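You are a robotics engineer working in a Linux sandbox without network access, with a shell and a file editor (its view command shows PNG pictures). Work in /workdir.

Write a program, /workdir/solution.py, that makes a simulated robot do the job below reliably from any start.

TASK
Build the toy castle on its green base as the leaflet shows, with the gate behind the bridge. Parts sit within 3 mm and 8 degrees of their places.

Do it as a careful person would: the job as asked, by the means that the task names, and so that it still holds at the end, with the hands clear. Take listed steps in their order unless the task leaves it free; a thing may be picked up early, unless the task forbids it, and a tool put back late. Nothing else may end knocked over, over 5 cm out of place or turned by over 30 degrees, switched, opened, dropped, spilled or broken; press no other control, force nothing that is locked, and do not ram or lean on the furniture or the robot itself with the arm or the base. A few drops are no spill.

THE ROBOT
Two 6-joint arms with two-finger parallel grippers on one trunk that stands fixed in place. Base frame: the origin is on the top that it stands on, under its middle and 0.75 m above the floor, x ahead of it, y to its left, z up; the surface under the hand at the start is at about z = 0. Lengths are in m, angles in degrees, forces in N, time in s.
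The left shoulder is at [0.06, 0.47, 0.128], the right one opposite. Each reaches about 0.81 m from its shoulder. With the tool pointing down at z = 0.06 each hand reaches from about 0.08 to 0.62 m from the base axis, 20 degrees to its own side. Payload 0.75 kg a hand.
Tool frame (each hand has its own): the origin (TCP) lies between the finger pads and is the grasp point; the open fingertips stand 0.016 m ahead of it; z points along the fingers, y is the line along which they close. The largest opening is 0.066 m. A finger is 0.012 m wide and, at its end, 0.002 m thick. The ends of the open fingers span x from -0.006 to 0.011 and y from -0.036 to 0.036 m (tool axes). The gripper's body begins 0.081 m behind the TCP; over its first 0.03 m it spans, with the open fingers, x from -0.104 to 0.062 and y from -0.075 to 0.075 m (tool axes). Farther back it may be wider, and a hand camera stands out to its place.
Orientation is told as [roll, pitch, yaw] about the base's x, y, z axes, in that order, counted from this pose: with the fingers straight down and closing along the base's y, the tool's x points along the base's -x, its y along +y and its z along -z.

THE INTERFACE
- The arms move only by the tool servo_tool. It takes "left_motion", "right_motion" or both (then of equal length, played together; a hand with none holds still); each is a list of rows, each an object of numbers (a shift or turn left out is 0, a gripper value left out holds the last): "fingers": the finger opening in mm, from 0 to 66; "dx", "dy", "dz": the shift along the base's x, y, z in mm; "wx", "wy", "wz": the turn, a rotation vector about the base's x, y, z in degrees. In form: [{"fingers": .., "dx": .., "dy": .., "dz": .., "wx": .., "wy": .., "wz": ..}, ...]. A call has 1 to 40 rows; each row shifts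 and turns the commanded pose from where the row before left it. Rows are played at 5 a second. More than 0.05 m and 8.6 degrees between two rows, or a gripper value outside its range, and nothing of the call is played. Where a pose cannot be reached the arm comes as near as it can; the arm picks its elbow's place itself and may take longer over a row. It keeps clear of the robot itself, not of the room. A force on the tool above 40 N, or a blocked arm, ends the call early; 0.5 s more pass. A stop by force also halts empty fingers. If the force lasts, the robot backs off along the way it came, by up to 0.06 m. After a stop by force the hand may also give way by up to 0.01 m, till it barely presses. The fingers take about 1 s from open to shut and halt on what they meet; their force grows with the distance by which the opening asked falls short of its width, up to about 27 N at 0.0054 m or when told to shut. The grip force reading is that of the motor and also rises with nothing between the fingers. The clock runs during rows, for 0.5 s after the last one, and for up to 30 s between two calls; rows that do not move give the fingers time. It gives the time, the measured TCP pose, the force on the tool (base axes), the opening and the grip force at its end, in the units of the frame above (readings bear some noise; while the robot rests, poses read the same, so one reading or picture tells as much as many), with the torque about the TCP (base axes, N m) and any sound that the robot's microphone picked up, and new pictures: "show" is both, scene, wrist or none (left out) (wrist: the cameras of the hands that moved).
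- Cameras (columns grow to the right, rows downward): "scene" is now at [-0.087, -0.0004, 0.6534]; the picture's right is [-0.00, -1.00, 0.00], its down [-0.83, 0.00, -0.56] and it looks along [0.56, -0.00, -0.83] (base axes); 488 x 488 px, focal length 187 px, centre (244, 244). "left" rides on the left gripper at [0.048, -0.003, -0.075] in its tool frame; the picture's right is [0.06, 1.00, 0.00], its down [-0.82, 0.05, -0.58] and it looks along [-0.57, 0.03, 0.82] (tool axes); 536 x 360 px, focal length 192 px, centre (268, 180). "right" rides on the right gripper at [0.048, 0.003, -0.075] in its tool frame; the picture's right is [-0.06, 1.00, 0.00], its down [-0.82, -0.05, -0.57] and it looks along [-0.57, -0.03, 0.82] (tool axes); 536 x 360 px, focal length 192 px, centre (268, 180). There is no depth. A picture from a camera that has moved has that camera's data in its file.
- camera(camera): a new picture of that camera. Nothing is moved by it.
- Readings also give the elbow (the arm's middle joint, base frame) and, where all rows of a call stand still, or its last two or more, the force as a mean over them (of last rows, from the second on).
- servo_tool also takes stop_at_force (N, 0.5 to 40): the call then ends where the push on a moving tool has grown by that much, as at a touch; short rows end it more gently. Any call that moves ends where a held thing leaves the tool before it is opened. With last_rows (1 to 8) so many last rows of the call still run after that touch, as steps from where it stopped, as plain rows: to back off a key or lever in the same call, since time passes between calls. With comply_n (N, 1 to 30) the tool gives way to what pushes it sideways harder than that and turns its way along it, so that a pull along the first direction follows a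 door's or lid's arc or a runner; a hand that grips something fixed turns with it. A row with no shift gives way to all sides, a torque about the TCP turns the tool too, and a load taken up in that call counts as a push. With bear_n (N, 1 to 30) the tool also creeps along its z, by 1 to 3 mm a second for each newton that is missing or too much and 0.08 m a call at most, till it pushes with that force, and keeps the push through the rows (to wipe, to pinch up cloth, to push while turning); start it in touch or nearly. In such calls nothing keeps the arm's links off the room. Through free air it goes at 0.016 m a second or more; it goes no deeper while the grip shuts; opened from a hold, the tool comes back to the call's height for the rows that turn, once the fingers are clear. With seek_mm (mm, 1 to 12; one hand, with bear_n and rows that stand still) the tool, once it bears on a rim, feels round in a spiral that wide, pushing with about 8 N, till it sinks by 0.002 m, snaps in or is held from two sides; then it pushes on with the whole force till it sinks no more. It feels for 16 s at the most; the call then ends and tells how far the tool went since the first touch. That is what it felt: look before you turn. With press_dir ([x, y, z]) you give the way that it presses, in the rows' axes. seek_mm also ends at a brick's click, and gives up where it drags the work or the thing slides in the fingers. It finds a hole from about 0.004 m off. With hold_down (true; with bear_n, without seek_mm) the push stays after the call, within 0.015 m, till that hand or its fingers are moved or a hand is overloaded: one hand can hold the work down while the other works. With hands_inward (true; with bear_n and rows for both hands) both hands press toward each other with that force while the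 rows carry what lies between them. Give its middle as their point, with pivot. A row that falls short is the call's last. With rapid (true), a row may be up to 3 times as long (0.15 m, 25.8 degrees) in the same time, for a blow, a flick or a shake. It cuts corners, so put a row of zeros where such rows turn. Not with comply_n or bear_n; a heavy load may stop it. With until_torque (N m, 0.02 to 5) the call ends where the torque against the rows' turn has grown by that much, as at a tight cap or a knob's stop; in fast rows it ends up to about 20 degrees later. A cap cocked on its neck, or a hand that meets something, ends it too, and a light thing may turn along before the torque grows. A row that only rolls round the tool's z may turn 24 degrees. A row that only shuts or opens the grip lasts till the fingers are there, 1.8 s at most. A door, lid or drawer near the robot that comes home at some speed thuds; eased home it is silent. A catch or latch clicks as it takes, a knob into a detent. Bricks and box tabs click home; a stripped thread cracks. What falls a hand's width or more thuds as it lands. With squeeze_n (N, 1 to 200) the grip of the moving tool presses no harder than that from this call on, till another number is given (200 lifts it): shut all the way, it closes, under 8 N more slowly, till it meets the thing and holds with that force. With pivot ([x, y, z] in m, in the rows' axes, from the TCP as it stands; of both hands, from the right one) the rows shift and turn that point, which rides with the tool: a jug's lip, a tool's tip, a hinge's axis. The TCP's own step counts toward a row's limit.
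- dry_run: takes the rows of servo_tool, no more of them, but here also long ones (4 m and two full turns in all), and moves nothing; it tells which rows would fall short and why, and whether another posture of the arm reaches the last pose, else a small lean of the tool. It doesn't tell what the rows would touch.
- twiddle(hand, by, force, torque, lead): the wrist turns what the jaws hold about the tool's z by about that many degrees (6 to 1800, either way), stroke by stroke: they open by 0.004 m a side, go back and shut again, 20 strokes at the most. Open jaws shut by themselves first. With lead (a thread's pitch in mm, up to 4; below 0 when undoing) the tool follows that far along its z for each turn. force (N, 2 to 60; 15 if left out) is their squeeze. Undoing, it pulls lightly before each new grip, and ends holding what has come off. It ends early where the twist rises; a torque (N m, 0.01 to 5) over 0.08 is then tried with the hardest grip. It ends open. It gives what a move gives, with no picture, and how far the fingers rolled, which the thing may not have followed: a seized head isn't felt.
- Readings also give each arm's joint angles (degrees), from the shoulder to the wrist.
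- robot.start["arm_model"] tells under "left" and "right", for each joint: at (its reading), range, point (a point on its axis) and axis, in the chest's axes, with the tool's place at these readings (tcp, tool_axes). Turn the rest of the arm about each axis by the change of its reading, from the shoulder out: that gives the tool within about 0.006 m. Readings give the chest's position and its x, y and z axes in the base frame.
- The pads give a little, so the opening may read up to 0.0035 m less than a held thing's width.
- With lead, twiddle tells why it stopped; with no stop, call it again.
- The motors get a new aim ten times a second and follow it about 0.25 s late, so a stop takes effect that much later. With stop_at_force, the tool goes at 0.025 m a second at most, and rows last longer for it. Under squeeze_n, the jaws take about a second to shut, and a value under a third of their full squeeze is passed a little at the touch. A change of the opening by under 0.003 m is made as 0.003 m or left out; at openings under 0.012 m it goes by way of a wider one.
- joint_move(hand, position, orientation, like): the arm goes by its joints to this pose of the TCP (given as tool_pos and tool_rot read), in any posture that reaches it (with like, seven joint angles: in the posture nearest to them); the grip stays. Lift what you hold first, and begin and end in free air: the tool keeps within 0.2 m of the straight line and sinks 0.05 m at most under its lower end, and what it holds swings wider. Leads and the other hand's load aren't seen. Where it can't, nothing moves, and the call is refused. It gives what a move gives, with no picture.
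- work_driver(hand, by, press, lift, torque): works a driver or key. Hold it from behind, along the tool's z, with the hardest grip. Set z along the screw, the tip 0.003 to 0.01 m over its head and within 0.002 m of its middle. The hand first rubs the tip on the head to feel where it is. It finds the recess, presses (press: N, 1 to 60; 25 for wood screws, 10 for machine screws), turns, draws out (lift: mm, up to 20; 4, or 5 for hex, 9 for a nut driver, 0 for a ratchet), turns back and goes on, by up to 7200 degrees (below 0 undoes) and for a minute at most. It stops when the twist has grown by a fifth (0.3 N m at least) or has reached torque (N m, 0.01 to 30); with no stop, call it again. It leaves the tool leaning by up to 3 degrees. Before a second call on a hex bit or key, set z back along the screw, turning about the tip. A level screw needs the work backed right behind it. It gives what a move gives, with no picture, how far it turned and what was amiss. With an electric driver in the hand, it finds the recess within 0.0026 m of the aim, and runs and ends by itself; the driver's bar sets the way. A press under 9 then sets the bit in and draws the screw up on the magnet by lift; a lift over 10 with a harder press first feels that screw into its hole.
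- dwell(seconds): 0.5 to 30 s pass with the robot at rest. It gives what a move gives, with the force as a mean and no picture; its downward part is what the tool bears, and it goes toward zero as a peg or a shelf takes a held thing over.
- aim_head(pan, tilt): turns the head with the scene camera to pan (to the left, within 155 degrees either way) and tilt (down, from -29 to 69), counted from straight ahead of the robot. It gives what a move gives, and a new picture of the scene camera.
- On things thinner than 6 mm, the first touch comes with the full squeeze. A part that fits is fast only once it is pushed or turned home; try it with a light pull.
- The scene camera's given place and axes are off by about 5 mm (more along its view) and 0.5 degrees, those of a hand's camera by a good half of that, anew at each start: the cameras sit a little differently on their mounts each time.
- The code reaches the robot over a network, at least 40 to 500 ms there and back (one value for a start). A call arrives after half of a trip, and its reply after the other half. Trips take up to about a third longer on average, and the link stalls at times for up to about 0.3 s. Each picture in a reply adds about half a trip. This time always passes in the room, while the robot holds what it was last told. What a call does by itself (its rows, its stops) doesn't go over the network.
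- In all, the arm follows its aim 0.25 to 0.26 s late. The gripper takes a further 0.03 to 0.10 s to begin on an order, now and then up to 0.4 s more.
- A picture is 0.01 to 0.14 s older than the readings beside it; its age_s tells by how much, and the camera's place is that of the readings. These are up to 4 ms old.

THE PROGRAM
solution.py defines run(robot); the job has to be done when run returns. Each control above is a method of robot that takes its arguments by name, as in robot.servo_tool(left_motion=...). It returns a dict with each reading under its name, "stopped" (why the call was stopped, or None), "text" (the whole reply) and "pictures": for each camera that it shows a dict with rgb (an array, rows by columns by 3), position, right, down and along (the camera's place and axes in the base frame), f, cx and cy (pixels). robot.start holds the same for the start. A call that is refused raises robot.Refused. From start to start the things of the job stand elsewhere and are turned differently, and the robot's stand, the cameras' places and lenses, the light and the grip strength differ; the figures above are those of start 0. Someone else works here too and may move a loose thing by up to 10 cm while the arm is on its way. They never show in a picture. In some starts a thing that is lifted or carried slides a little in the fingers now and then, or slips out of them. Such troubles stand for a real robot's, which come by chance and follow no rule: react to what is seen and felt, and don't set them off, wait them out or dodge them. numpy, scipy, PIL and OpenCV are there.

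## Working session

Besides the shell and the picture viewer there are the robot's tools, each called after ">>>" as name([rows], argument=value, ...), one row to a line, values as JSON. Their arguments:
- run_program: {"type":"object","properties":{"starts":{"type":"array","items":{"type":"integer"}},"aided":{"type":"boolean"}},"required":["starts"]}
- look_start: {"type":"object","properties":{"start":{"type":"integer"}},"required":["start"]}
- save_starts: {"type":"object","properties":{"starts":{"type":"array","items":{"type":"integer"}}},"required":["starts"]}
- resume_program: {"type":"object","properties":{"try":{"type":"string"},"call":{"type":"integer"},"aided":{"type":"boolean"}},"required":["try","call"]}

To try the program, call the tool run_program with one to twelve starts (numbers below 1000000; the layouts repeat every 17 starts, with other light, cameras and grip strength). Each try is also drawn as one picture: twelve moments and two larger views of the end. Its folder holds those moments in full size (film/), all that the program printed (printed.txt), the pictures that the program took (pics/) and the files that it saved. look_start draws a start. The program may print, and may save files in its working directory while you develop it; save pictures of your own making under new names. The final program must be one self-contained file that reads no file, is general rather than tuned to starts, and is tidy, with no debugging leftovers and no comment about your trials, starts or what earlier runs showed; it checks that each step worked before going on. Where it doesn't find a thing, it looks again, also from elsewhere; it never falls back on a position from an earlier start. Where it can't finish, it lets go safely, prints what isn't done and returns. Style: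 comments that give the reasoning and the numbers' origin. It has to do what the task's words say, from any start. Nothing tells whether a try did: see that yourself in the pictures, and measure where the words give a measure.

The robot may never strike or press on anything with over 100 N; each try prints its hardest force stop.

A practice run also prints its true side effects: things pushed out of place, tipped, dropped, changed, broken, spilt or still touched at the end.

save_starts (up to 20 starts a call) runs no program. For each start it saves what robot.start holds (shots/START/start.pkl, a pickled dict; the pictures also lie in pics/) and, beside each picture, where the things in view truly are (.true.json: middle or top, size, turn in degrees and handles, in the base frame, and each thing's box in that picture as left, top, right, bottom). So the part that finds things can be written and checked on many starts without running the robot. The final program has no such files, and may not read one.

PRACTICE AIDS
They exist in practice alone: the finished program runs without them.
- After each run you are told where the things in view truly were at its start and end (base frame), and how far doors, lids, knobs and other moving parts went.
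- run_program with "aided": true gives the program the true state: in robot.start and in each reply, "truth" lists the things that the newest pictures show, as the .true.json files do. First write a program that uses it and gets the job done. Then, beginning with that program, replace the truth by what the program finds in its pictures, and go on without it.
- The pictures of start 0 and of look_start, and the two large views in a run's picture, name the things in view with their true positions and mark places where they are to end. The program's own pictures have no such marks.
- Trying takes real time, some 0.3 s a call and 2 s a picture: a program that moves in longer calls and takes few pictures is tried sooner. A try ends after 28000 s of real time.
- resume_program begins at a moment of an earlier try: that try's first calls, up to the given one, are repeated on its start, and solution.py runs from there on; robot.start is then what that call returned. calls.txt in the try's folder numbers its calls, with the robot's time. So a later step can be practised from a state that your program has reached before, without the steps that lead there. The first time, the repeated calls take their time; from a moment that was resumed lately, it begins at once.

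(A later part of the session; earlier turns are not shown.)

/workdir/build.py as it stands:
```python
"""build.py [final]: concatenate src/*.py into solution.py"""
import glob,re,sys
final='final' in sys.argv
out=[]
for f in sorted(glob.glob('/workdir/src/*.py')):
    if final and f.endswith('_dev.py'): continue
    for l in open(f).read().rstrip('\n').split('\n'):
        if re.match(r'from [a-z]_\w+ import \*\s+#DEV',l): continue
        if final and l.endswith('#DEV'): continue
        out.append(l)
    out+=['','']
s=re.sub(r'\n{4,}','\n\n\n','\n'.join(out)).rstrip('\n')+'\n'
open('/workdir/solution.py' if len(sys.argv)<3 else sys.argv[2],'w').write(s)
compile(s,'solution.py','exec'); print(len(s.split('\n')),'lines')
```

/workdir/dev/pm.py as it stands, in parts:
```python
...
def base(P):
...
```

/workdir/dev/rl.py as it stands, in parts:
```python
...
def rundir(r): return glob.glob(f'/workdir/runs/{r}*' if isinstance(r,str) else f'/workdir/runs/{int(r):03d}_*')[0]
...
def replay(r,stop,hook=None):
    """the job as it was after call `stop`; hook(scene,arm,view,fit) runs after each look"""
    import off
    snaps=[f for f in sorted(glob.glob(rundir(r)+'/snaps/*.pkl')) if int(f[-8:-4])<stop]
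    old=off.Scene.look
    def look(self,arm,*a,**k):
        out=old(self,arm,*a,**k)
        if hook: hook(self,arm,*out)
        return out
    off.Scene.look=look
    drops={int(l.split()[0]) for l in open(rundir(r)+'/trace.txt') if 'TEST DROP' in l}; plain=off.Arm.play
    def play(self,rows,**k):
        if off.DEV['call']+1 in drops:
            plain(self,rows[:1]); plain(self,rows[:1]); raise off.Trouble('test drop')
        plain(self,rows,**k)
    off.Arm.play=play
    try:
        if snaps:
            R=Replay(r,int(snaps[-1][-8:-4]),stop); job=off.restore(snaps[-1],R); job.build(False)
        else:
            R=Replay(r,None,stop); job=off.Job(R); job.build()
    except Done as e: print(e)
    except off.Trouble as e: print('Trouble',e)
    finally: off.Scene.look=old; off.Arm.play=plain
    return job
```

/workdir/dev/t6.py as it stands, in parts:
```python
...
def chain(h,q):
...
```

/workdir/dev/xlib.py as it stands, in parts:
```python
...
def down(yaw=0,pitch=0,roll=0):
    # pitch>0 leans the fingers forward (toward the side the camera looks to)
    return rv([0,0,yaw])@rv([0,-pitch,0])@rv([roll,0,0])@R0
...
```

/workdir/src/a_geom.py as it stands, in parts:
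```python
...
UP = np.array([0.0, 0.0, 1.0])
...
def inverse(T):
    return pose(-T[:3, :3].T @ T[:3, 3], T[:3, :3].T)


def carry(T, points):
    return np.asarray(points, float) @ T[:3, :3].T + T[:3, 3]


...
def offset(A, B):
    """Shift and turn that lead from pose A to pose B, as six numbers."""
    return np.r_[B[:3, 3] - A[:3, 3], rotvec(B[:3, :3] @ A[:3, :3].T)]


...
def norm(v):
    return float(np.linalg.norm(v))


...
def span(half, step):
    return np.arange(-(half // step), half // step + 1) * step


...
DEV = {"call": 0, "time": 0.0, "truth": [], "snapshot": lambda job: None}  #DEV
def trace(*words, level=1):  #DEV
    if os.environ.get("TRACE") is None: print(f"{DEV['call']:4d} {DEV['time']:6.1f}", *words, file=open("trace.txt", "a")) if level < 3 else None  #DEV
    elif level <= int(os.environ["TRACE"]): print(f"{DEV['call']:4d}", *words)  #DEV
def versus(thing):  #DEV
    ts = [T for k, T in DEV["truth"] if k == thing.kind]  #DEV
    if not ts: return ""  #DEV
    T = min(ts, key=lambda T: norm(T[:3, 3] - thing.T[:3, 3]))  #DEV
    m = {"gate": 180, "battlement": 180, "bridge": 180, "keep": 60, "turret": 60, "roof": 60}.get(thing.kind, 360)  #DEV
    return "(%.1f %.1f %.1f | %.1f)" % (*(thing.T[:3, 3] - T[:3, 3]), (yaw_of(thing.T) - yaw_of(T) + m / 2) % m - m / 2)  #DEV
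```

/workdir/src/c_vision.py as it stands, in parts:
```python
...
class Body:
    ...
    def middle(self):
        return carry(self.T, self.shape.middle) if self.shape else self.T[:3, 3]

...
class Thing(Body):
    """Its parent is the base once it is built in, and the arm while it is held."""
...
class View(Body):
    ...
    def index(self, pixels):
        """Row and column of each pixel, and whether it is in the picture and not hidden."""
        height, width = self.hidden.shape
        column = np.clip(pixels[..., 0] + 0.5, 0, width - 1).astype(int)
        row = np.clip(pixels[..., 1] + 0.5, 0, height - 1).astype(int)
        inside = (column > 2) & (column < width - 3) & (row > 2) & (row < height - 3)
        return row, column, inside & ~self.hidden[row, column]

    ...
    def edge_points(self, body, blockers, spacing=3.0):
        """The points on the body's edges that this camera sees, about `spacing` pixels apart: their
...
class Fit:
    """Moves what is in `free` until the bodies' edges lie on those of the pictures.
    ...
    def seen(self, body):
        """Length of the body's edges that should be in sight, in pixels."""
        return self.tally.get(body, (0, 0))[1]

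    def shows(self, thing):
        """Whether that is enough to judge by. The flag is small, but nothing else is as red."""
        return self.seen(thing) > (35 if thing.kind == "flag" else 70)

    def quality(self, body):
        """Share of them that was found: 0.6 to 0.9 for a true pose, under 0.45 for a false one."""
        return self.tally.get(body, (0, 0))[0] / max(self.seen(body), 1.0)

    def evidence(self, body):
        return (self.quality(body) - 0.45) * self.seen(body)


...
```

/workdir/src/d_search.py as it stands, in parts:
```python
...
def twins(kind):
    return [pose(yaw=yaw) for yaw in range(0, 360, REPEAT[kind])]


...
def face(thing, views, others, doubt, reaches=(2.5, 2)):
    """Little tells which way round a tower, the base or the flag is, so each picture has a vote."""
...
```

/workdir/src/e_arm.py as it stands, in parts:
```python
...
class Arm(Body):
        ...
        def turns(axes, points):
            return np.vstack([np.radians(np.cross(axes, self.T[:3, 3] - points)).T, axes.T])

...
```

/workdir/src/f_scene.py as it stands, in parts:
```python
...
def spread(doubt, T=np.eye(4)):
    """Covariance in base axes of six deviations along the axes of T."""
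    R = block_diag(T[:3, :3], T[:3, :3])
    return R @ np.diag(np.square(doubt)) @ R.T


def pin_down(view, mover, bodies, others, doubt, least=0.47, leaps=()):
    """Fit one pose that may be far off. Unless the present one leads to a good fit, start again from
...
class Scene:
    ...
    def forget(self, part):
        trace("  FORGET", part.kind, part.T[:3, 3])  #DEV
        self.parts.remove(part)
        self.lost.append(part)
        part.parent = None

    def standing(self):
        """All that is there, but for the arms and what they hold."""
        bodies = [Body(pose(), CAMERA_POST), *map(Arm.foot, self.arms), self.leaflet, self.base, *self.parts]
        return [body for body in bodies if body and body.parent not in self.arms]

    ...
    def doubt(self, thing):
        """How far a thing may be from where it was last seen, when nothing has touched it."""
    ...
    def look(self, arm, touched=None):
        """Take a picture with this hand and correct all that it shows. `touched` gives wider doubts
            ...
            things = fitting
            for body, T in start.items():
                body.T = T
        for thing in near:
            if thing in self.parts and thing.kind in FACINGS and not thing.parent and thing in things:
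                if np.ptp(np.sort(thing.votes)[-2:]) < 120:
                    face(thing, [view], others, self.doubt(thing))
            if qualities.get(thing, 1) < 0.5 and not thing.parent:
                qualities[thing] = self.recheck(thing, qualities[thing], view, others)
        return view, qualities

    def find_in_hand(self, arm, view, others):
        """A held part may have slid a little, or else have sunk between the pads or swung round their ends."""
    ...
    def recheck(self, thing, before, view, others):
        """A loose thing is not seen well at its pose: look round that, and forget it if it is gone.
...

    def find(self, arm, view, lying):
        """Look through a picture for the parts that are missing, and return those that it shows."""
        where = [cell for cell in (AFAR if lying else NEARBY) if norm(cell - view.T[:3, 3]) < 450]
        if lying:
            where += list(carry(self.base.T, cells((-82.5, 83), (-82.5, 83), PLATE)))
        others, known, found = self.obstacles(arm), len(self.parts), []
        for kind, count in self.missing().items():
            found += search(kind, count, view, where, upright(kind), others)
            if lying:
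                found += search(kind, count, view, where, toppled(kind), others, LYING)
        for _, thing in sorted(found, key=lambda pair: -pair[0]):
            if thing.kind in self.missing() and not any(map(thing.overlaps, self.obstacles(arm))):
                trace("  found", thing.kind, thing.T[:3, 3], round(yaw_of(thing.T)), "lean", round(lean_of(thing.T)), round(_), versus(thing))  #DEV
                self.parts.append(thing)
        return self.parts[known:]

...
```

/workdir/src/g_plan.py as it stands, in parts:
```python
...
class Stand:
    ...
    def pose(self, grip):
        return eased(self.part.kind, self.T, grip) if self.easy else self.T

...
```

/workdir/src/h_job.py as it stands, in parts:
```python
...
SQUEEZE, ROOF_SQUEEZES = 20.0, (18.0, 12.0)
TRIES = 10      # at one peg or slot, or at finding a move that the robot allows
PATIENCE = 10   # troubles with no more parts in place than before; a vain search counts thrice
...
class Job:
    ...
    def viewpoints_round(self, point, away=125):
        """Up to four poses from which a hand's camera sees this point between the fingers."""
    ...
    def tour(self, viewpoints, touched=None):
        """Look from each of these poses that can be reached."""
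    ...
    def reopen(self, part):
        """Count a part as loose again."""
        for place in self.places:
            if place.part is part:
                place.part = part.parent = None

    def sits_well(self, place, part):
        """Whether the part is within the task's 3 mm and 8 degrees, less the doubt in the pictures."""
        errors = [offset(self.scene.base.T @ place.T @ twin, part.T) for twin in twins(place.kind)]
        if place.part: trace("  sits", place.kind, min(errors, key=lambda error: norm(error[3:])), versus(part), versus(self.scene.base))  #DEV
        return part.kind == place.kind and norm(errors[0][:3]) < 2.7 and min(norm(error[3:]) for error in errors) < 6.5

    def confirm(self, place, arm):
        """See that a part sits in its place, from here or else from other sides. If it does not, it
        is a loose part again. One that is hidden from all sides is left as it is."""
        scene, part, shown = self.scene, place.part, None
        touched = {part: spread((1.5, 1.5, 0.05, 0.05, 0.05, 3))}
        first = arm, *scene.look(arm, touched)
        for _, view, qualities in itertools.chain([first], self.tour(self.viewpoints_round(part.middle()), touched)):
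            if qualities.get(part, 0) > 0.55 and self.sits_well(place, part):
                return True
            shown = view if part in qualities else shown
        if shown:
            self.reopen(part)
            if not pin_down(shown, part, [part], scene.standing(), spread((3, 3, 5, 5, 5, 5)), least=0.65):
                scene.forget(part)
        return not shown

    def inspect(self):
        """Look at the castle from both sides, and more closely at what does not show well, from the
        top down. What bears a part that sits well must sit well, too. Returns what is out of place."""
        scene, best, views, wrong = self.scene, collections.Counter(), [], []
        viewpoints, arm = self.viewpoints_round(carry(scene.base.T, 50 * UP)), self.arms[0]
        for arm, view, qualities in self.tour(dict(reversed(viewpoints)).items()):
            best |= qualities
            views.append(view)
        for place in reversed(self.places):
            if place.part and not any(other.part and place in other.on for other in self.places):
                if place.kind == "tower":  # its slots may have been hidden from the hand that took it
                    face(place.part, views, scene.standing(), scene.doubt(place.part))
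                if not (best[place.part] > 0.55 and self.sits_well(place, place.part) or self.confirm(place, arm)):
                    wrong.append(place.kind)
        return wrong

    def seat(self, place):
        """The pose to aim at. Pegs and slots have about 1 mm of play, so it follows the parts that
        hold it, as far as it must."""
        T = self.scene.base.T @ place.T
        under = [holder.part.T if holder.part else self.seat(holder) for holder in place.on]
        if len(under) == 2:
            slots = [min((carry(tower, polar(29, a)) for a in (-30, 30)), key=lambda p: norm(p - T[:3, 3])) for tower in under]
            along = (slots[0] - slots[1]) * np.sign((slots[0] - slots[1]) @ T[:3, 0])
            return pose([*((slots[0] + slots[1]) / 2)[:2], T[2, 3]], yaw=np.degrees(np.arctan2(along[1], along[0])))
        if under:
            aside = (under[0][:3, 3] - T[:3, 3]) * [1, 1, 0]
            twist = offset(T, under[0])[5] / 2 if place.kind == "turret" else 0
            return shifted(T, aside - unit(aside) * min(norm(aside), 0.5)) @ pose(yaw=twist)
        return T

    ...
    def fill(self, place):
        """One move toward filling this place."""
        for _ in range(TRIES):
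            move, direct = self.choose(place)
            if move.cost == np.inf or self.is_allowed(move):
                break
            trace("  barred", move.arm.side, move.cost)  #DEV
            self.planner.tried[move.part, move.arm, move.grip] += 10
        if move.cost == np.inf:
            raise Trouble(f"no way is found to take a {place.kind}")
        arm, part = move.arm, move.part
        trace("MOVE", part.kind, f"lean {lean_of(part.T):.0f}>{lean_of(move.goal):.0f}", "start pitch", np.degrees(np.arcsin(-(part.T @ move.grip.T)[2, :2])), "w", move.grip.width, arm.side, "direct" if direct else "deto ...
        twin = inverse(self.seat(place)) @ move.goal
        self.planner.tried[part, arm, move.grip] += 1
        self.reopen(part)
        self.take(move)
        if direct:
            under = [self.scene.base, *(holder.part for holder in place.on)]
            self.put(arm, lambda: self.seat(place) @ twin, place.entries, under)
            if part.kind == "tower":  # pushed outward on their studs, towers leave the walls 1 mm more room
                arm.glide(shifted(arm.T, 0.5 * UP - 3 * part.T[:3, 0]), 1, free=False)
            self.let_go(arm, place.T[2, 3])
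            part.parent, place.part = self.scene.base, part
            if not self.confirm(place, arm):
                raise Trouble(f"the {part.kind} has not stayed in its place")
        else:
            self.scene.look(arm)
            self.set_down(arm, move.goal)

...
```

```bash
cd /workdir && python - <<'EOF'
p='/workdir/src/h_job.py'; s=open(p).read()
a=s.index('    def confirm(self, place, arm):'); b=s.index('    def seat(self, place):')
s=s[:a]+'''    def shows_in_place(self, place, views):
        """Whether these pictures together show the part in its place, when it is fitted to them free
        to stand high or to lean. Only its pennant tells the flag's turn, so several are tried."""
        others, verdicts = [body for body in self.scene.standing() if body is not place.part], []
        for view in views:
            view.T = self.scene.base.T @ view.on_base
        for yaw in span(18, 6) if place.kind == "flag" else [0]:
            part = Thing(place.kind, place.part.T @ pose(yaw=yaw))
            fit = Fit(views, [part], {part: (1.5, 1.5, 1.5, 1, 1, 3)}, others)
            verdicts.append((fit.evidence(part), fit.shows(part) and fit.quality(part) > 0.55 and self.sits_well(place, part)))
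            trace("  sits", place.kind, len(views), f"{fit.quality(part):.2f}/{fit.seen(part):.0f}", min((offset(self.scene.base.T @ place.T @ twin, part.T) for twin in twins(place.kind)), key=lambda error: norm(error[3:])), versus(part), versus(self.scene.base), verdicts[-1][1])  #DEV
        return max(verdicts)[1]

    def confirm(self, place, arm):
        """See that a part sits in its place, from here or else also from other sides. If it does not,
        it is a loose part again. One that is hidden from all sides is left as it is."""
        scene, part, views = self.scene, place.part, []
        touched = {part: spread((1.5, 1.5, 0.05, 0.05, 0.05, 3))}
        first = arm, *scene.look(arm, touched)
        for _, view, qualities in itertools.chain([first], self.tour(self.viewpoints_round(part.middle()), touched)):
            if part in qualities:
                views.append(view)
                if self.shows_in_place(place, views):
                    return True
        if views:
            self.reopen(part)
            if not pin_down(views[-1], part, [part], scene.standing(), spread((3, 3, 5, 5, 5, 5)), least=0.65):
                scene.forget(part)
        return not views

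    def inspect(self):
        """Look at the castle from both sides, and more closely at what does not show well, from the
        top down. What bears a part that sits well must sit well, too. Returns what is out of place."""
        scene, views, wrong = self.scene, [], []
        viewpoints, arm = self.viewpoints_round(carry(scene.base.T, 50 * UP)), self.arms[0]
        for arm, view, _ in self.tour(dict(reversed(viewpoints)).items()):
            views.append(view)
        for place in reversed(self.places):
            if place.part and not any(other.part and place in other.on for other in self.places):
                if place.kind == "tower":  # its slots may have been hidden from the hand that took it
                    face(place.part, views, scene.standing(), scene.doubt(place.part))
                if not (self.shows_in_place(place, views) or self.confirm(place, arm)):
                    wrong.append(place.kind)
        return wrong

'''+s[b:]
s=s.replace('''        if place.part: trace("  sits", place.kind, min(errors, key=lambda error: norm(error[3:])), versus(part), versus(self.scene.base))  #DEV
''','')
open(p,'w').write(s)
p='/workdir/src/f_scene.py'; s=open(p).read()
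s=s.replace('''                qualities[thing] = self.recheck(thing, qualities[thing], view, others)
        return view, qualities
''','''                qualities[thing] = self.recheck(thing, qualities[thing], view, others)
        view.on_base = inverse(self.base.T) @ view.T  # this stays true when the base's pose is corrected
        return view, qualities
''')
open(p,'w').write(s)
EOF
cd dev; cat > x_insp.py <<'EOF'
from off import *
from rl import *
import off,copy
os.environ['TRACE']='0'
for r in sys.argv[1:]:
    snap=int(sorted(glob.glob(rundir(r)+'/snaps/*.pkl'))[-1][-8:-4])
    old=Job.shows_in_place
    def sip(self,place,views):
        os.environ['TRACE']='1'; v=old(self,place,views); os.environ['TRACE']='0'; return v
    Job.shows_in_place=sip
    print(r); replay(r,10**6); Job.shows_in_place=old
EOF
timeout 550 python x_insp.py 030_start21 030_start23 030_start24 030_start25 030_start26 030_start27 2>&1 | cut -c1-150
```

```text
030_start21
 549   sits roof 2 0.71/802 [ 1.27 -0.97  0.26  0.32 -0.12 -0.2 ] (3.7 2.6 0.2 | 0.3) (2.9 2.9 0.0 | 0.5) True
 549   sits roof 2 0.75/711 [ 1.05  1.17  0.17  0.1  -0.13  0.14] (3.9 4.9 -0.0 | 0.6) (2.9 2.9 0.0 | 0.5) True
 549   sits roof 2 0.73/795 [-0.53  1.77  0.17 -0.16  0.21 -0.05] (1.9 3.5 -0.1 | 0.4) (2.9 2.9 0.0 | 0.5) True
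 549   sits flag 2 0.61/171 [  0.17   0.88   0.39   0.29  -0.6  -16.94] (3.8 3.5 0.3 | -16.5) (2.9 2.9 0.0 | 0.5) False
 549   sits flag 2 0.68/186 [  0.24   0.9    0.21   0.3   -0.63 -10.42] (3.8 3.5 0.1 | -9.9) (2.9 2.9 0.0 | 0.5) False
 549   sits flag 2 0.82/166 [ 0.04  1.06 -0.02  0.4  -0.41  0.24] (3.6 3.6 -0.1 | 0.7) (2.9 2.9 0.0 | 0.5) True
 549   sits flag 2 0.82/161 [ 0.01  0.9  -0.14  0.28 -0.44  1.79] (3.6 3.5 -0.2 | 2.3) (2.9 2.9 0.0 | 0.5) True
 549   sits flag 2 0.84/158 [-0.03  0.91 -0.22  0.35 -0.45  3.48] (3.5 3.5 -0.3 | 3.9) (2.9 2.9 0.0 | 0.5) True
 549   sits flag 2 0.77/166 [ 0.04  0.89 -0.45  0.35 -0.57  8.42] (3.6 3.5 -0.5 | 8.9) (2.9 2.9 0.0 | 0.5) False
 549   sits flag 2 0.84/124 [-0.19  1.12 -0.91  0.48 -0.32 18.29] (3.4 3.7 -1.0 | 18.8) (2.9 2.9 0.0 | 0.5) False
 549   sits bridge 2 0.85/220 [ 0.24  0.43 -0.19 -0.2   0.05 -0.01] (2.2 2.5 -0.2 | 0.5) (2.9 2.9 0.0 | 0.5) True
 549   sits battlement 2 0.67/45 [-0.43  0.34 -0.79  0.14  0.05 -0.17] (2.7 3.5 -0.8 | 0.3) (2.9 2.9 0.0 | 0.5) False
 555   sits battlement 1 0.60/107 [-0.29  0.32 -0.28  0.06  0.07  1.92] (2.9 3.4 -0.3 | 2.3) (2.9 2.9 0.0 | 0.4) True
 555   sits battlement 2 0.55/47 [ 0.   -0.67 -0.04  0.01  0.11  1.08] (2.1 2.9 0.0 | 1.4) (2.9 2.9 0.0 | 0.4) False
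diverged at 556: camera vs dry_run
030_start23
 670   sits roof 2 0.75/742 [-0.44 -0.18  0.62  0.16  0.02 -0.13] (-12.4 -10.1 0.5 | 0.4) (-12.8 -9.8 0.0 | 0.5) True
 670   sits roof 2 0.79/708 [ 1.28  0.47  0.2  -0.31 -0.06 -0.31] (-11.5 -9.9 0.0 | 0.2) (-12.8 -9.8 0.0 | 0.5) True
 670   sits roof 2 0.75/807 [-0.42  1.36  0.05 -0.31  0.04 -0.66] (-13.0 -9.3 -0.2 | -0.2) (-12.8 -9.8 0.0 | 0.5) True
 670   sits flag 2 0.73/207 [  0.74   0.15   0.32  -0.08   0.12 -21.36] (-12.3 -10.7 0.2 | -7.9) (-12.8 -9.8 0.0 | 0.5) False
 670   sits flag 2 0.84/207 [  0.79   0.08   0.05  -0.1    0.04 -15.01] (-12.3 -10.8 -0.0 | -1.5) (-12.8 -9.8 0.0 | 0.5) False
 670   sits flag 2 0.85/198 [  0.82   0.12  -0.12   0.01  -0.01 -13.31] (-12.2 -10.7 -0.2 | 0.2) (-12.8 -9.8 0.0 | 0.5) False
 670   sits flag 2 0.85/206 [  0.82   0.1   -0.32   0.07  -0.04 -11.23] (-12.2 -10.7 -0.4 | 2.3) (-12.8 -9.8 0.0 | 0.5) False
 670   sits flag 2 0.76/208 [ 0.61  0.13 -0.56  0.03  0.21 -1.94] (-12.5 -10.7 -0.6 | 11.5) (-12.8 -9.8 0.0 | 0.5) True
 670   sits flag 2 0.73/205 [ 0.74  0.19 -0.62  0.05  0.08  5.75] (-12.3 -10.6 -0.7 | 19.2) (-12.8 -9.8 0.0 | 0.5) True
 670   sits flag 2 0.74/182 [ 0.91 -0.15 -0.75 -0.29 -0.01 11.91] (-12.2 -11.0 -0.8 | 25.4) (-12.8 -9.8 0.0 | 0.5) False
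 671   sits flag 1 0.70/176 [  0.44   0.43   0.6    0.11   0.26 -29.89] (-12.6 -10.3 0.5 | -16.4) (-12.8 -9.7 0.0 | 0.5) False
 671   sits flag 1 0.73/167 [  0.4    0.57   0.36   0.14   0.28 -22.12] (-12.7 -10.1 0.3 | -8.6) (-12.8 -9.7 0.0 | 0.5) False
 671   sits flag 1 0.83/161 [  0.57   0.35   0.01   0.06   0.12 -15.11] (-12.5 -10.4 -0.1 | -1.6) (-12.8 -9.7 0.0 | 0.5) False
 671   sits flag 1 0.82/170 [  0.62   0.26  -0.18   0.15   0.1  -13.27] (-12.5 -10.4 -0.3 | 0.2) (-12.8 -9.7 0.0 | 0.5) False
 671   sits flag 1 0.84/167 [  0.67   0.2   -0.36   0.19   0.02 -11.48] (-12.4 -10.5 -0.4 | 2.0) (-12.8 -9.7 0.0 | 0.5) False
 671   sits flag 1 0.72/153 [ 0.24  0.72 -0.52  0.15  0.15 -2.42] (-12.8 -10.0 -0.6 | 11.1) (-12.8 -9.7 0.0 | 0.5) True
 671   sits flag 1 0.69/141 [ 0.56  0.28 -0.78  0.05  0.09  4.63] (-12.5 -10.4 -0.9 | 18.1) (-12.8 -9.7 0.0 | 0.5) True
diverged at 672: dry_run vs servo_tool
030_start24
 596   sits roof 2 0.72/829 [ 0.85 -1.39  0.46  0.31  0.11 -0.13] (5.3 5.0 0.3 | -0.6) (6.2 3.9 -0.0 | -0.5) True
 596   sits roof 2 0.81/712 [ 0.66  0.98  0.08  0.    0.02 -0.77] (6.7 3.4 -0.1 | -1.2) (6.2 3.9 -0.0 | -0.5) True
 596   sits roof 2 0.80/925 [-0.82  1.13  0.17 -0.07  0.12 -0.01] (7.0 5.6 -0.2 | -0.5) (6.2 3.9 -0.0 | -0.5) True
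 596   sits flag 2 0.71/245 [  0.48   1.03   0.39   0.11   0.2  -16.07] (6.4 4.6 0.3 | -17.5) (6.2 3.9 -0.0 | -0.5) False
 596   sits flag 2 0.78/246 [ 0.57  0.96  0.22  0.14  0.13 -9.38] (6.5 4.6 0.1 | -10.8) (6.2 3.9 -0.0 | -0.5) False
 596   sits flag 2 0.86/247 [ 0.41  0.99 -0.05  0.18  0.31  0.36] (6.3 4.6 -0.1 | -1.1) (6.2 3.9 -0.0 | -0.5) True
 596   sits flag 2 0.85/256 [ 0.46  1.04 -0.12  0.33  0.23  1.63] (6.4 4.6 -0.2 | 0.2) (6.2 3.9 -0.0 | -0.5) True
 596   sits flag 2 0.83/253 [ 0.52  1.   -0.16  0.36  0.08  2.87] (6.4 4.6 -0.3 | 1.4) (6.2 3.9 -0.0 | -0.5) True
 596   sits flag 2 0.78/252 [ 0.54  0.94 -0.33  0.38 -0.02  6.15] (6.5 4.5 -0.4 | 4.7) (6.2 3.9 -0.0 | -0.5) True
 596   sits flag 2 0.75/209 [ 0.46  0.63 -1.16 -0.07  0.2  18.15] (6.4 4.2 -1.3 | 16.7) (6.2 3.9 -0.0 | -0.5) False
 596   sits bridge 2 0.85/306 [-0.34  0.14 -0.1  -0.21  0.02  0.1 ] (5.9 5.5 -0.2 | -0.4) (6.2 3.9 -0.0 | -0.5) True
 596   sits battlement 2 0.85/17 [ 0.1  -1.35 -0.2   0.07  0.27 -1.  ] (7.1 3.4 -0.2 | -1.5) (6.2 3.9 -0.0 | -0.5) False
 602   sits battlement 1 0.65/121 [-0.33 -0.59 -0.19  0.1   0.08 -0.39] (6.5 4.0 -0.2 | -0.9) (6.0 3.8 -0.0 | -0.5) True
 602   sits battlement 2 0.38/64 [-0.81 -2.65  0.39  0.07  0.36  1.34] (4.8 2.4 0.5 | 0.8) (6.0 3.8 -0.0 | -0.5) False
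 603   sits battlement 1 0.55/94 [-0.58 -1.27  0.08  0.16 -0.16  1.65] (4.8 3.8 0.2 | 1.1) (5.8 3.8 -0.0 | -0.5) False
 612   sits battlement 2 0.70/248 [ 0.37 -1.61 -0.88  0.02  0.09 -0.21] (6.2 3.4 -0.8 | -0.6) (6.2 3.6 -0.0 | -0.4) True
 612   sits gate 2 0.89/86 [ 0.99  0.56 -0.87  0.04 -0.24  0.96] (6.7 5.0 -0.9 | 0.5) (6.2 3.6 -0.0 | -0.4) True
diverged at 613: joint_move vs camera
030_start25
 586   sits roof 2 0.59/812 [ 0.64 -0.81  0.28 -0.09  0.04 -0.05] (-5.8 3.4 0.2 | 0.1) (-5.4 3.5 0.1 | -0.8) True
 586   sits roof 2 0.68/676 [ 2.14 -0.42  0.03 -0.12 -0.15 -0.33] (-4.4 2.9 -0.1 | -0.2) (-5.4 3.5 0.1 | -0.8) True
 586   sits roof 2 0.64/852 [ 0.54  0.37  0.19 -0.18 -0.01  0.05] (-4.9 4.7 -0.1 | -0.8) (-5.4 3.5 0.1 | -0.8) True
 586   sits flag 2 0.62/212 [  0.87  -0.2    0.46   0.17   0.41 -19.26] (-5.8 3.0 0.4 | -17.1) (-5.4 3.5 0.1 | -0.8) False
 586   sits flag 2 0.75/203 [  0.82  -0.19   0.43   0.03   0.47 -11.41] (-5.8 3.0 0.4 | -9.2) (-5.4 3.5 0.1 | -0.8) False
 586   sits flag 2 0.90/202 [ 0.85  0.04  0.23  0.24  0.43 -3.78] (-5.8 3.2 0.2 | -1.6) (-5.4 3.5 0.1 | -0.8) True
 586   sits flag 2 0.82/196 [ 0.86  0.    0.11  0.31  0.38 -2.17] (-5.8 3.2 0.1 | -0.0) (-5.4 3.5 0.1 | -0.8) True
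 586   sits flag 2 0.84/200 [ 0.97  0.01  0.03  0.4   0.22 -0.9 ] (-5.7 3.2 -0.0 | 1.3) (-5.4 3.5 0.1 | -0.8) True
 586   sits flag 2 0.74/196 [ 0.97 -0.08 -0.24  0.4   0.2   8.19] (-5.7 3.1 -0.3 | 10.3) (-5.4 3.5 0.1 | -0.8) False
 586   sits flag 2 0.81/162 [ 1.04 -0.09 -0.14  0.46  0.17 15.24] (-5.6 3.1 -0.2 | 17.4) (-5.4 3.5 0.1 | -0.8) False
 586   sits bridge 2 0.79/220 [-0.56  0.77 -0.02  0.18 -0.03  0.02] (-6.0 3.6 0.0 | 0.2) (-5.4 3.5 0.1 | -0.8) True
 586   sits battlement 2 0.41/46 [ 0.3   0.15 -0.59 -0.03  0.04 -0.06] (-5.6 3.9 -0.6 | 0.1) (-5.4 3.5 0.1 | -0.8) False
 592   sits battlement 1 0.57/95 [ 1.14 -0.31 -0.51  0.08  0.05  1.32] (-5.0 3.6 -0.5 | 1.5) (-5.7 3.7 0.1 | -0.8) True
 592   sits battlement 2 0.65/52 [ 1.15  0.3  -0.41  0.01  0.18  0.69] (-5.5 3.6 -0.3 | 0.9) (-5.7 3.7 0.1 | -0.8) False
 602   sits battlement 1 0.63/185 [ 1.25 -0.25 -0.03  0.42  0.16 -0.04] (-5.2 3.1 0.1 | 0.2) (-5.5 3.7 0.1 | -0.7) True
 602   sits gate 2 0.64/33 [ 0.83 -0.31 -0.93 -0.07 -0.15 -0.08] (-5.1 3.4 -0.9 | -0.8) (-5.5 3.7 0.1 | -0.7) False
 612   sits gate 1 0.68/210 [ 0.27 -0.6  -0.32 -0.07 -0.34 -0.07] (-5.7 3.4 -0.3 | -0.9) (-5.5 3.8 0.1 | -0.9) True
The castle is built.
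030_start26
 604   sits roof 2 0.65/823 [ 0.23 -1.23  0.39  0.27  0.07  0.22] (5.5 -1.7 0.4 | 0.0) (4.8 -1.8 0.2 | -0.2) True
 604   sits roof 2 0.73/686 [ 2.31 -0.51 -0.14  0.03 -0.02  0.21] (6.9 -0.4 -0.0 | -0.0) (4.8 -1.8 0.2 | -0.2) True
 604   sits roof 2 0.61/845 [ 0.47 -0.5  -0.05 -0.33 -0.02  0.17] (5.5 -0.9 -0.3 | -0.0) (4.8 -1.8 0.2 | -0.2) True
 604   sits flag 2 0.66/210 [  1.16   0.84   0.26   0.76  -0.16 -16.37] (5.4 -0.2 0.3 | -16.6) (4.8 -1.8 0.2 | -0.2) False
 604   sits flag 2 0.68/211 [  0.7    0.33   0.23   0.18   0.2  -10.13] (5.0 -0.7 0.3 | -10.3) (4.8 -1.8 0.2 | -0.2) False
 604   sits flag 2 0.81/206 [ 0.94  0.56  0.09  0.43  0.04 -0.1 ] (5.2 -0.5 0.1 | -0.3) (4.8 -1.8 0.2 | -0.2) True
 604   sits flag 2 0.83/196 [ 1.03  0.69  0.03  0.63 -0.1   2.09] (5.3 -0.4 0.1 | 1.9) (4.8 -1.8 0.2 | -0.2) True
 604   sits flag 2 0.82/206 [ 1.04  0.88 -0.02  0.87 -0.17  3.3 ] (5.3 -0.2 0.0 | 3.1) (4.8 -1.8 0.2 | -0.2) True
 604   sits flag 2 0.77/189 [ 0.96  0.69 -0.45  0.68 -0.14  8.06] (5.2 -0.4 -0.4 | 7.9) (4.8 -1.8 0.2 | -0.2) False
 604   sits flag 2 0.82/157 [ 1.11  0.86 -0.87  0.73 -0.3  18.51] (5.4 -0.2 -0.8 | 18.3) (4.8 -1.8 0.2 | -0.2) False
 604   sits bridge 2 0.79/243 [-0.64  0.46 -0.08 -0.37  0.08  0.12] (5.2 -1.2 -0.1 | -0.1) (4.8 -1.8 0.2 | -0.2) True
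 604   sits battlement 2 0.35/34 [-0.23  1.57 -0.45 -0.07  0.1   0.92] (5.2 -0.2 -0.3 | 0.7) (4.8 -1.8 0.2 | -0.2) False
 610   sits battlement 1 0.55/92 [ 0.98  1.36 -0.35 -0.   -0.09 -2.52] (6.3 -0.4 -0.2 | -2.7) (4.7 -1.8 0.2 | -0.2) True
 610   sits battlement 2 0.69/34 [-1.   -2.5  -0.14 -0.28  0.25  1.56] (5.5 -2.8 0.1 | 1.4) (4.7 -1.8 0.2 | -0.2) False
diverged at 611: camera vs dry_run
030_start27
 823   sits roof 2 0.72/962 [ 0.41  0.67  0.15  0.29 -0.12 -0.15] (-0.8 0.5 0.1 | 0.0) (-1.1 1.0 0.0 | 0.1) True
 823   sits roof 2 0.71/715 [ 0.33  0.3   0.05 -0.18 -0.15 -0.24] (0.1 1.3 -0.1 | -0.1) (-1.1 1.0 0.0 | 0.1) True
 823   sits roof 2 0.77/1050 [-0.43  1.02  0.02 -0.27 -0.12 -0.03] (-0.3 0.9 -0.2 | 0.1) (-1.1 1.0 0.0 | 0.1) True
 823   sits flag 2 0.69/264 [  0.45   0.62  -0.05   0.54  -0.06 -16.94] (-0.0 0.4 -0.1 | -17.8) (-1.1 1.0 0.0 | 0.1) False
 823   sits flag 2 0.72/254 [ 0.46  0.59  0.16  0.36 -0.11 -9.25] (-0.0 0.3 0.1 | -10.1) (-1.1 1.0 0.0 | 0.1) False
 823   sits flag 2 0.79/261 [ 0.42  0.6   0.08  0.4  -0.04 -0.16] (-0.0 0.3 0.0 | -1.0) (-1.1 1.0 0.0 | 0.1) True
 823   sits flag 2 0.78/259 [ 0.32  0.58 -0.01  0.43  0.04  1.26] (-0.1 0.3 -0.1 | 0.4) (-1.1 1.0 0.0 | 0.1) True
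 823   sits flag 2 0.77/262 [ 0.38  0.63 -0.1   0.52 -0.09  2.54] (-0.1 0.4 -0.2 | 1.7) (-1.1 1.0 0.0 | 0.1) True
 823   sits flag 2 0.72/266 [ 0.43  0.5  -0.29  0.44 -0.19  7.13] (-0.0 0.2 -0.4 | 6.3) (-1.1 1.0 0.0 | 0.1) False
 823   sits flag 2 0.78/215 [ 0.48  0.79 -0.53  0.66 -0.25 17.92] (0.0 0.5 -0.6 | 17.1) (-1.1 1.0 0.0 | 0.1) False
 823   sits bridge 2 0.80/233 [-0.77  0.46 -0.22 -0.05 -0.03 -0.14] (-0.8 0.5 -0.2 | 0.0) (-1.1 1.0 0.0 | 0.1) True
 823   sits battlement 2 0.43/63 [ 0.65  0.33 -0.36  0.12  0.06 -0.11] (-0.4 0.1 -0.4 | 0.0) (-1.1 1.0 0.0 | 0.1) False
 829   sits battlement 1 0.56/92 [0.34 0.96 0.01 0.1  0.04 0.96] (-1.0 0.9 -0.0 | 1.1) (-1.4 1.3 0.0 | 0.1) True
 829   sits battlement 2 0.64/64 [-0.76  0.44 -0.63  0.13 -0.04  1.09] (-0.7 -0.1 -0.5 | 1.2) (-1.4 1.3 0.0 | 0.1) False
 839   sits battlement 1 0.72/162 [-0.09  0.64 -0.14  0.55  0.02 -0.24] (0.1 -0.2 -0.1 | -0.0) (-1.2 0.9 0.0 | 0.2) True
 839   sits gate 2 0.65/24 [ 0.27  1.22 -0.6   0.06  0.01 -0.34] (-0.4 1.2 -0.6 | 0.9) (-1.2 0.9 0.0 | 0.2) False
 849   sits gate 1 0.56/136 [ 0.27  0.14 -0.08 -0.12 -0.16 -0.18] (-0.6 0.3 -0.0 | 1.0) (-1.5 1.0 0.0 | 0.2) True
The castle is built.
```

```bash
cd /workdir && python - <<'EOF'
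p='/workdir/src/h_job.py'; s=open(p).read()
a=s.index('    def sits_well(self, place, part):'); b=s.index('    def seat(self, place):')
s=s[:a]+'''    def sits_well(self, place, part):
        """Whether the part is within the task's 3 mm, and its 8 degrees less the doubt in the pictures."""
        errors = [offset(self.scene.base.T @ place.T @ twin, part.T) for twin in twins(place.kind)]
        if place.part: trace("  sits", place.kind, min(errors, key=lambda error: norm(error[3:])), versus(part), versus(self.scene.base))  #DEV
        return part.kind == place.kind and norm(errors[0][:3]) < 3 and min(norm(error[3:]) for error in errors) < 6.5

    def confirm(self, place, views):
        """See that a part sits in its place, with more views from other sides if need be. If it does
        not, it is a loose part again. One that is hidden from all sides is left as it is."""
        scene, part = self.scene, place.part
        more = self.tour(self.viewpoints_round(part.middle()), {part: spread(JOSTLED)})
        for news in itertools.chain([[]], ([view] for _, view, _ in more)):
            views += news
            found, quality = scene.refit(part, views)
            trace("  refit", part.kind, len(views), quality)  #DEV
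            if quality > (0.55 if len(views) < 4 else 0.48) and self.sits_well(place, found):
                return True
        if quality:
            self.reopen(part)
            part.T, view = found.T, max(views, key=lambda view: len(view.edge_points(part, scene.standing())[0]))
            if quality < 0.7 and not pin_down(view, part, [part], scene.standing(), spread((3, 3, 5, 5, 5, 5)), 0.65):
                scene.forget(part)
        return not quality

    def inspect(self):
        """Look at the castle from both sides, and more closely at what does not show well, from the
        top down. What bears a part that sits well must sit well, too. Returns what is out of place."""
        scene, wrong = self.scene, []
        viewpoints = dict(reversed(self.viewpoints_round(carry(scene.base.T, 50 * UP))))
        views = [view for _, view, _ in self.tour(viewpoints.items())]
        for place in reversed(self.places):
            if place.part and not any(other.part and place in other.on for other in self.places):
                if place.kind == "tower":  # its slots may have been hidden from the hand that took it
                    face(place.part, views, scene.standing(), scene.doubt(place.part))
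                if not self.confirm(place, views):
                    wrong.append(place.kind)
        return wrong

'''+s[b:]
s=s.replace('''            if not self.confirm(place, arm):
''','''            if not self.confirm(place, [self.scene.look(arm, {part: spread(JOSTLED)})[0]]):
''')
s=s.replace('''TRIES = 10  ''','''JOSTLED = (1.5, 1.5, 0.05, 0.05, 0.05, 3)  # doubt in the pose of a part that has settled on its peg
TRIES = 10  ''')
open(p,'w').write(s)
p='/workdir/src/f_scene.py'; s=open(p).read()
s=s.replace('''    def find(self, arm, view, lying):''','''    def refit(self, part, views):
        """A copy of a built part as these pictures together show it, free to stand high or to lean,
        and the quality of its fit: 0 if they hardly show it. The flag is tried at several turns."""
        others, tries = [body for body in self.standing() if body is not part], []
        for view in views:
            view.T = self.base.T @ view.on_base
        for yaw in span(18, 6) if part.kind == "flag" else [0]:
            thing = Thing(part.kind, part.T @ pose(yaw=yaw))
            fit = Fit(views, [thing], {thing: (1.5, 1.5, 1.5, 1, 1, 3)}, others)
            tries.append((fit.evidence(thing), thing, max(fit.quality(thing), 0.01) * fit.shows(thing)))
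        return max(tries, key=lambda t: t[0])[1:]

    def find(self, arm, view, lying):''')
open(p,'w').write(s)
EOF
grep -n "confirm" src/*.py; python build.py; python - <<'EOF'
import sys; sys.path.insert(0,'/workdir/dev')
from off import *
v=[]
p=Thing('tower',np.eye(4))
try: print(Fit(v,[p],{p:(1,1,1,1,1,1)},[]).quality(p))
except Exception as e: print('ERR',e)
EOF
echo "/workdir/runs/030_start23/snaps/0660.pkl" > resume.txt; tail -3 runs/030_start23/calls.txt; sed -n 660,662p runs/030_start23/calls.txt
```

```text
src/h_job.py:183:    def confirm(self, place, views):
src/h_job.py:211:                if not self.confirm(place, views):
src/h_job.py:430:            if not self.confirm(place, [self.scene.look(arm, {part: spread(JOSTLED)})[0]]):
2326 lines
0.0
696 1107.9 s dry_run
697 1112.0 s servo_tool
698 1113.0 s joint_move
660 1050.4 s camera
661 1052.8 s servo_tool
662 1054.3 s servo_tool
```

>>> resume_program(try="030_start23", call=660, aided=true)

```text
start 23: the program ran to its end; ended at 1287 s after 143 calls; force stops 0; side effects: none; picture: runs/031_start23/film.png
truly, at the start (base frame, m): castle base middle [0.355, 0.015, 0.013], turned -91.0 degrees; grey tower middle [0.174, 0.18, 0.035], turned -97.0 degrees; cream turret middle [0.349, 0.231, 0.035], turned -94.0 degrees; brown roof middle [0.335, -0.21, 0.05], turned -61.0 degrees; grey tower middle [0.245, 0.281, 0.035], turned 40.0 degrees; cream turret middle [0.357, 0.337, 0.035], turned -104.0 degrees; brown roof middle [0.354, -0.333, 0.05], turned -69.0 degrees; grey tower middle [0.25, 0.4, 0.035], turned 171.0 degrees; cream turret middle [0.355, 0.44, 0.035], turned -93.0 degrees; brown roof middle [0.307, -0.47, 0.05], turned -74.0 degrees; beige gate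 middle [0.161, -0.185, 0.029], turned -71.0 degrees; grey battlement middle [0.099, -0.241, 0.029], turned -102.0 degrees; grey battlement middle [0.165, -0.337, 0.029], turned -102.0 degrees; white keep middle [0.444, 0.218, 0.07], turned -104.0 degrees; red flag middle [0.451, 0.316, 0.035], turned -86.0 degrees; brown bridge middle [0.452, -0.196, 0.009], turned -85.0 degrees
truly, at the end (base frame, m): castle base middle [0.354, 0.016, 0.013], turned -91.0 degrees; grey tower middle [0.314, 0.087, 0.047], turned -91.0 degrees; cream turret middle [0.439, 0.016, 0.109], turned 89.0 degrees; brown roof middle [0.439, 0.016, 0.169], turned -121.0 degrees; grey tower middle [0.312, -0.053, 0.047], turned 29.0 degrees; cream turret middle [0.31, -0.057, 0.109], turned -151.0 degrees; brown roof middle [0.312, 0.091, 0.169], turned -121.0 degrees; grey tower middle [0.435, 0.016, 0.047], turned 149.0 degrees; cream turret middle [0.312, 0.091, 0.109], turned -91.0 degrees; brown roof middle [0.31, -0.057, 0.169], turned -121.0 degrees; beige gate middle [0.311, 0.017, 0.041], turned -91.0 degrees; grey battlement middle [0.374, -0.021, 0.041], turned -151.0 degrees; grey battlement middle [0.376, 0.053, 0.041], turned 149.0 degrees; white keep middle [0.355, 0.016, 0.082], turned -91.0 degrees; red flag middle [0.356, 0.007, 0.175], turned -84.0 degrees; brown bridge middle [0.273, 0.018, 0.021], turned -91.0 degrees
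Trouble: out of place: flag.
The castle is built.
```

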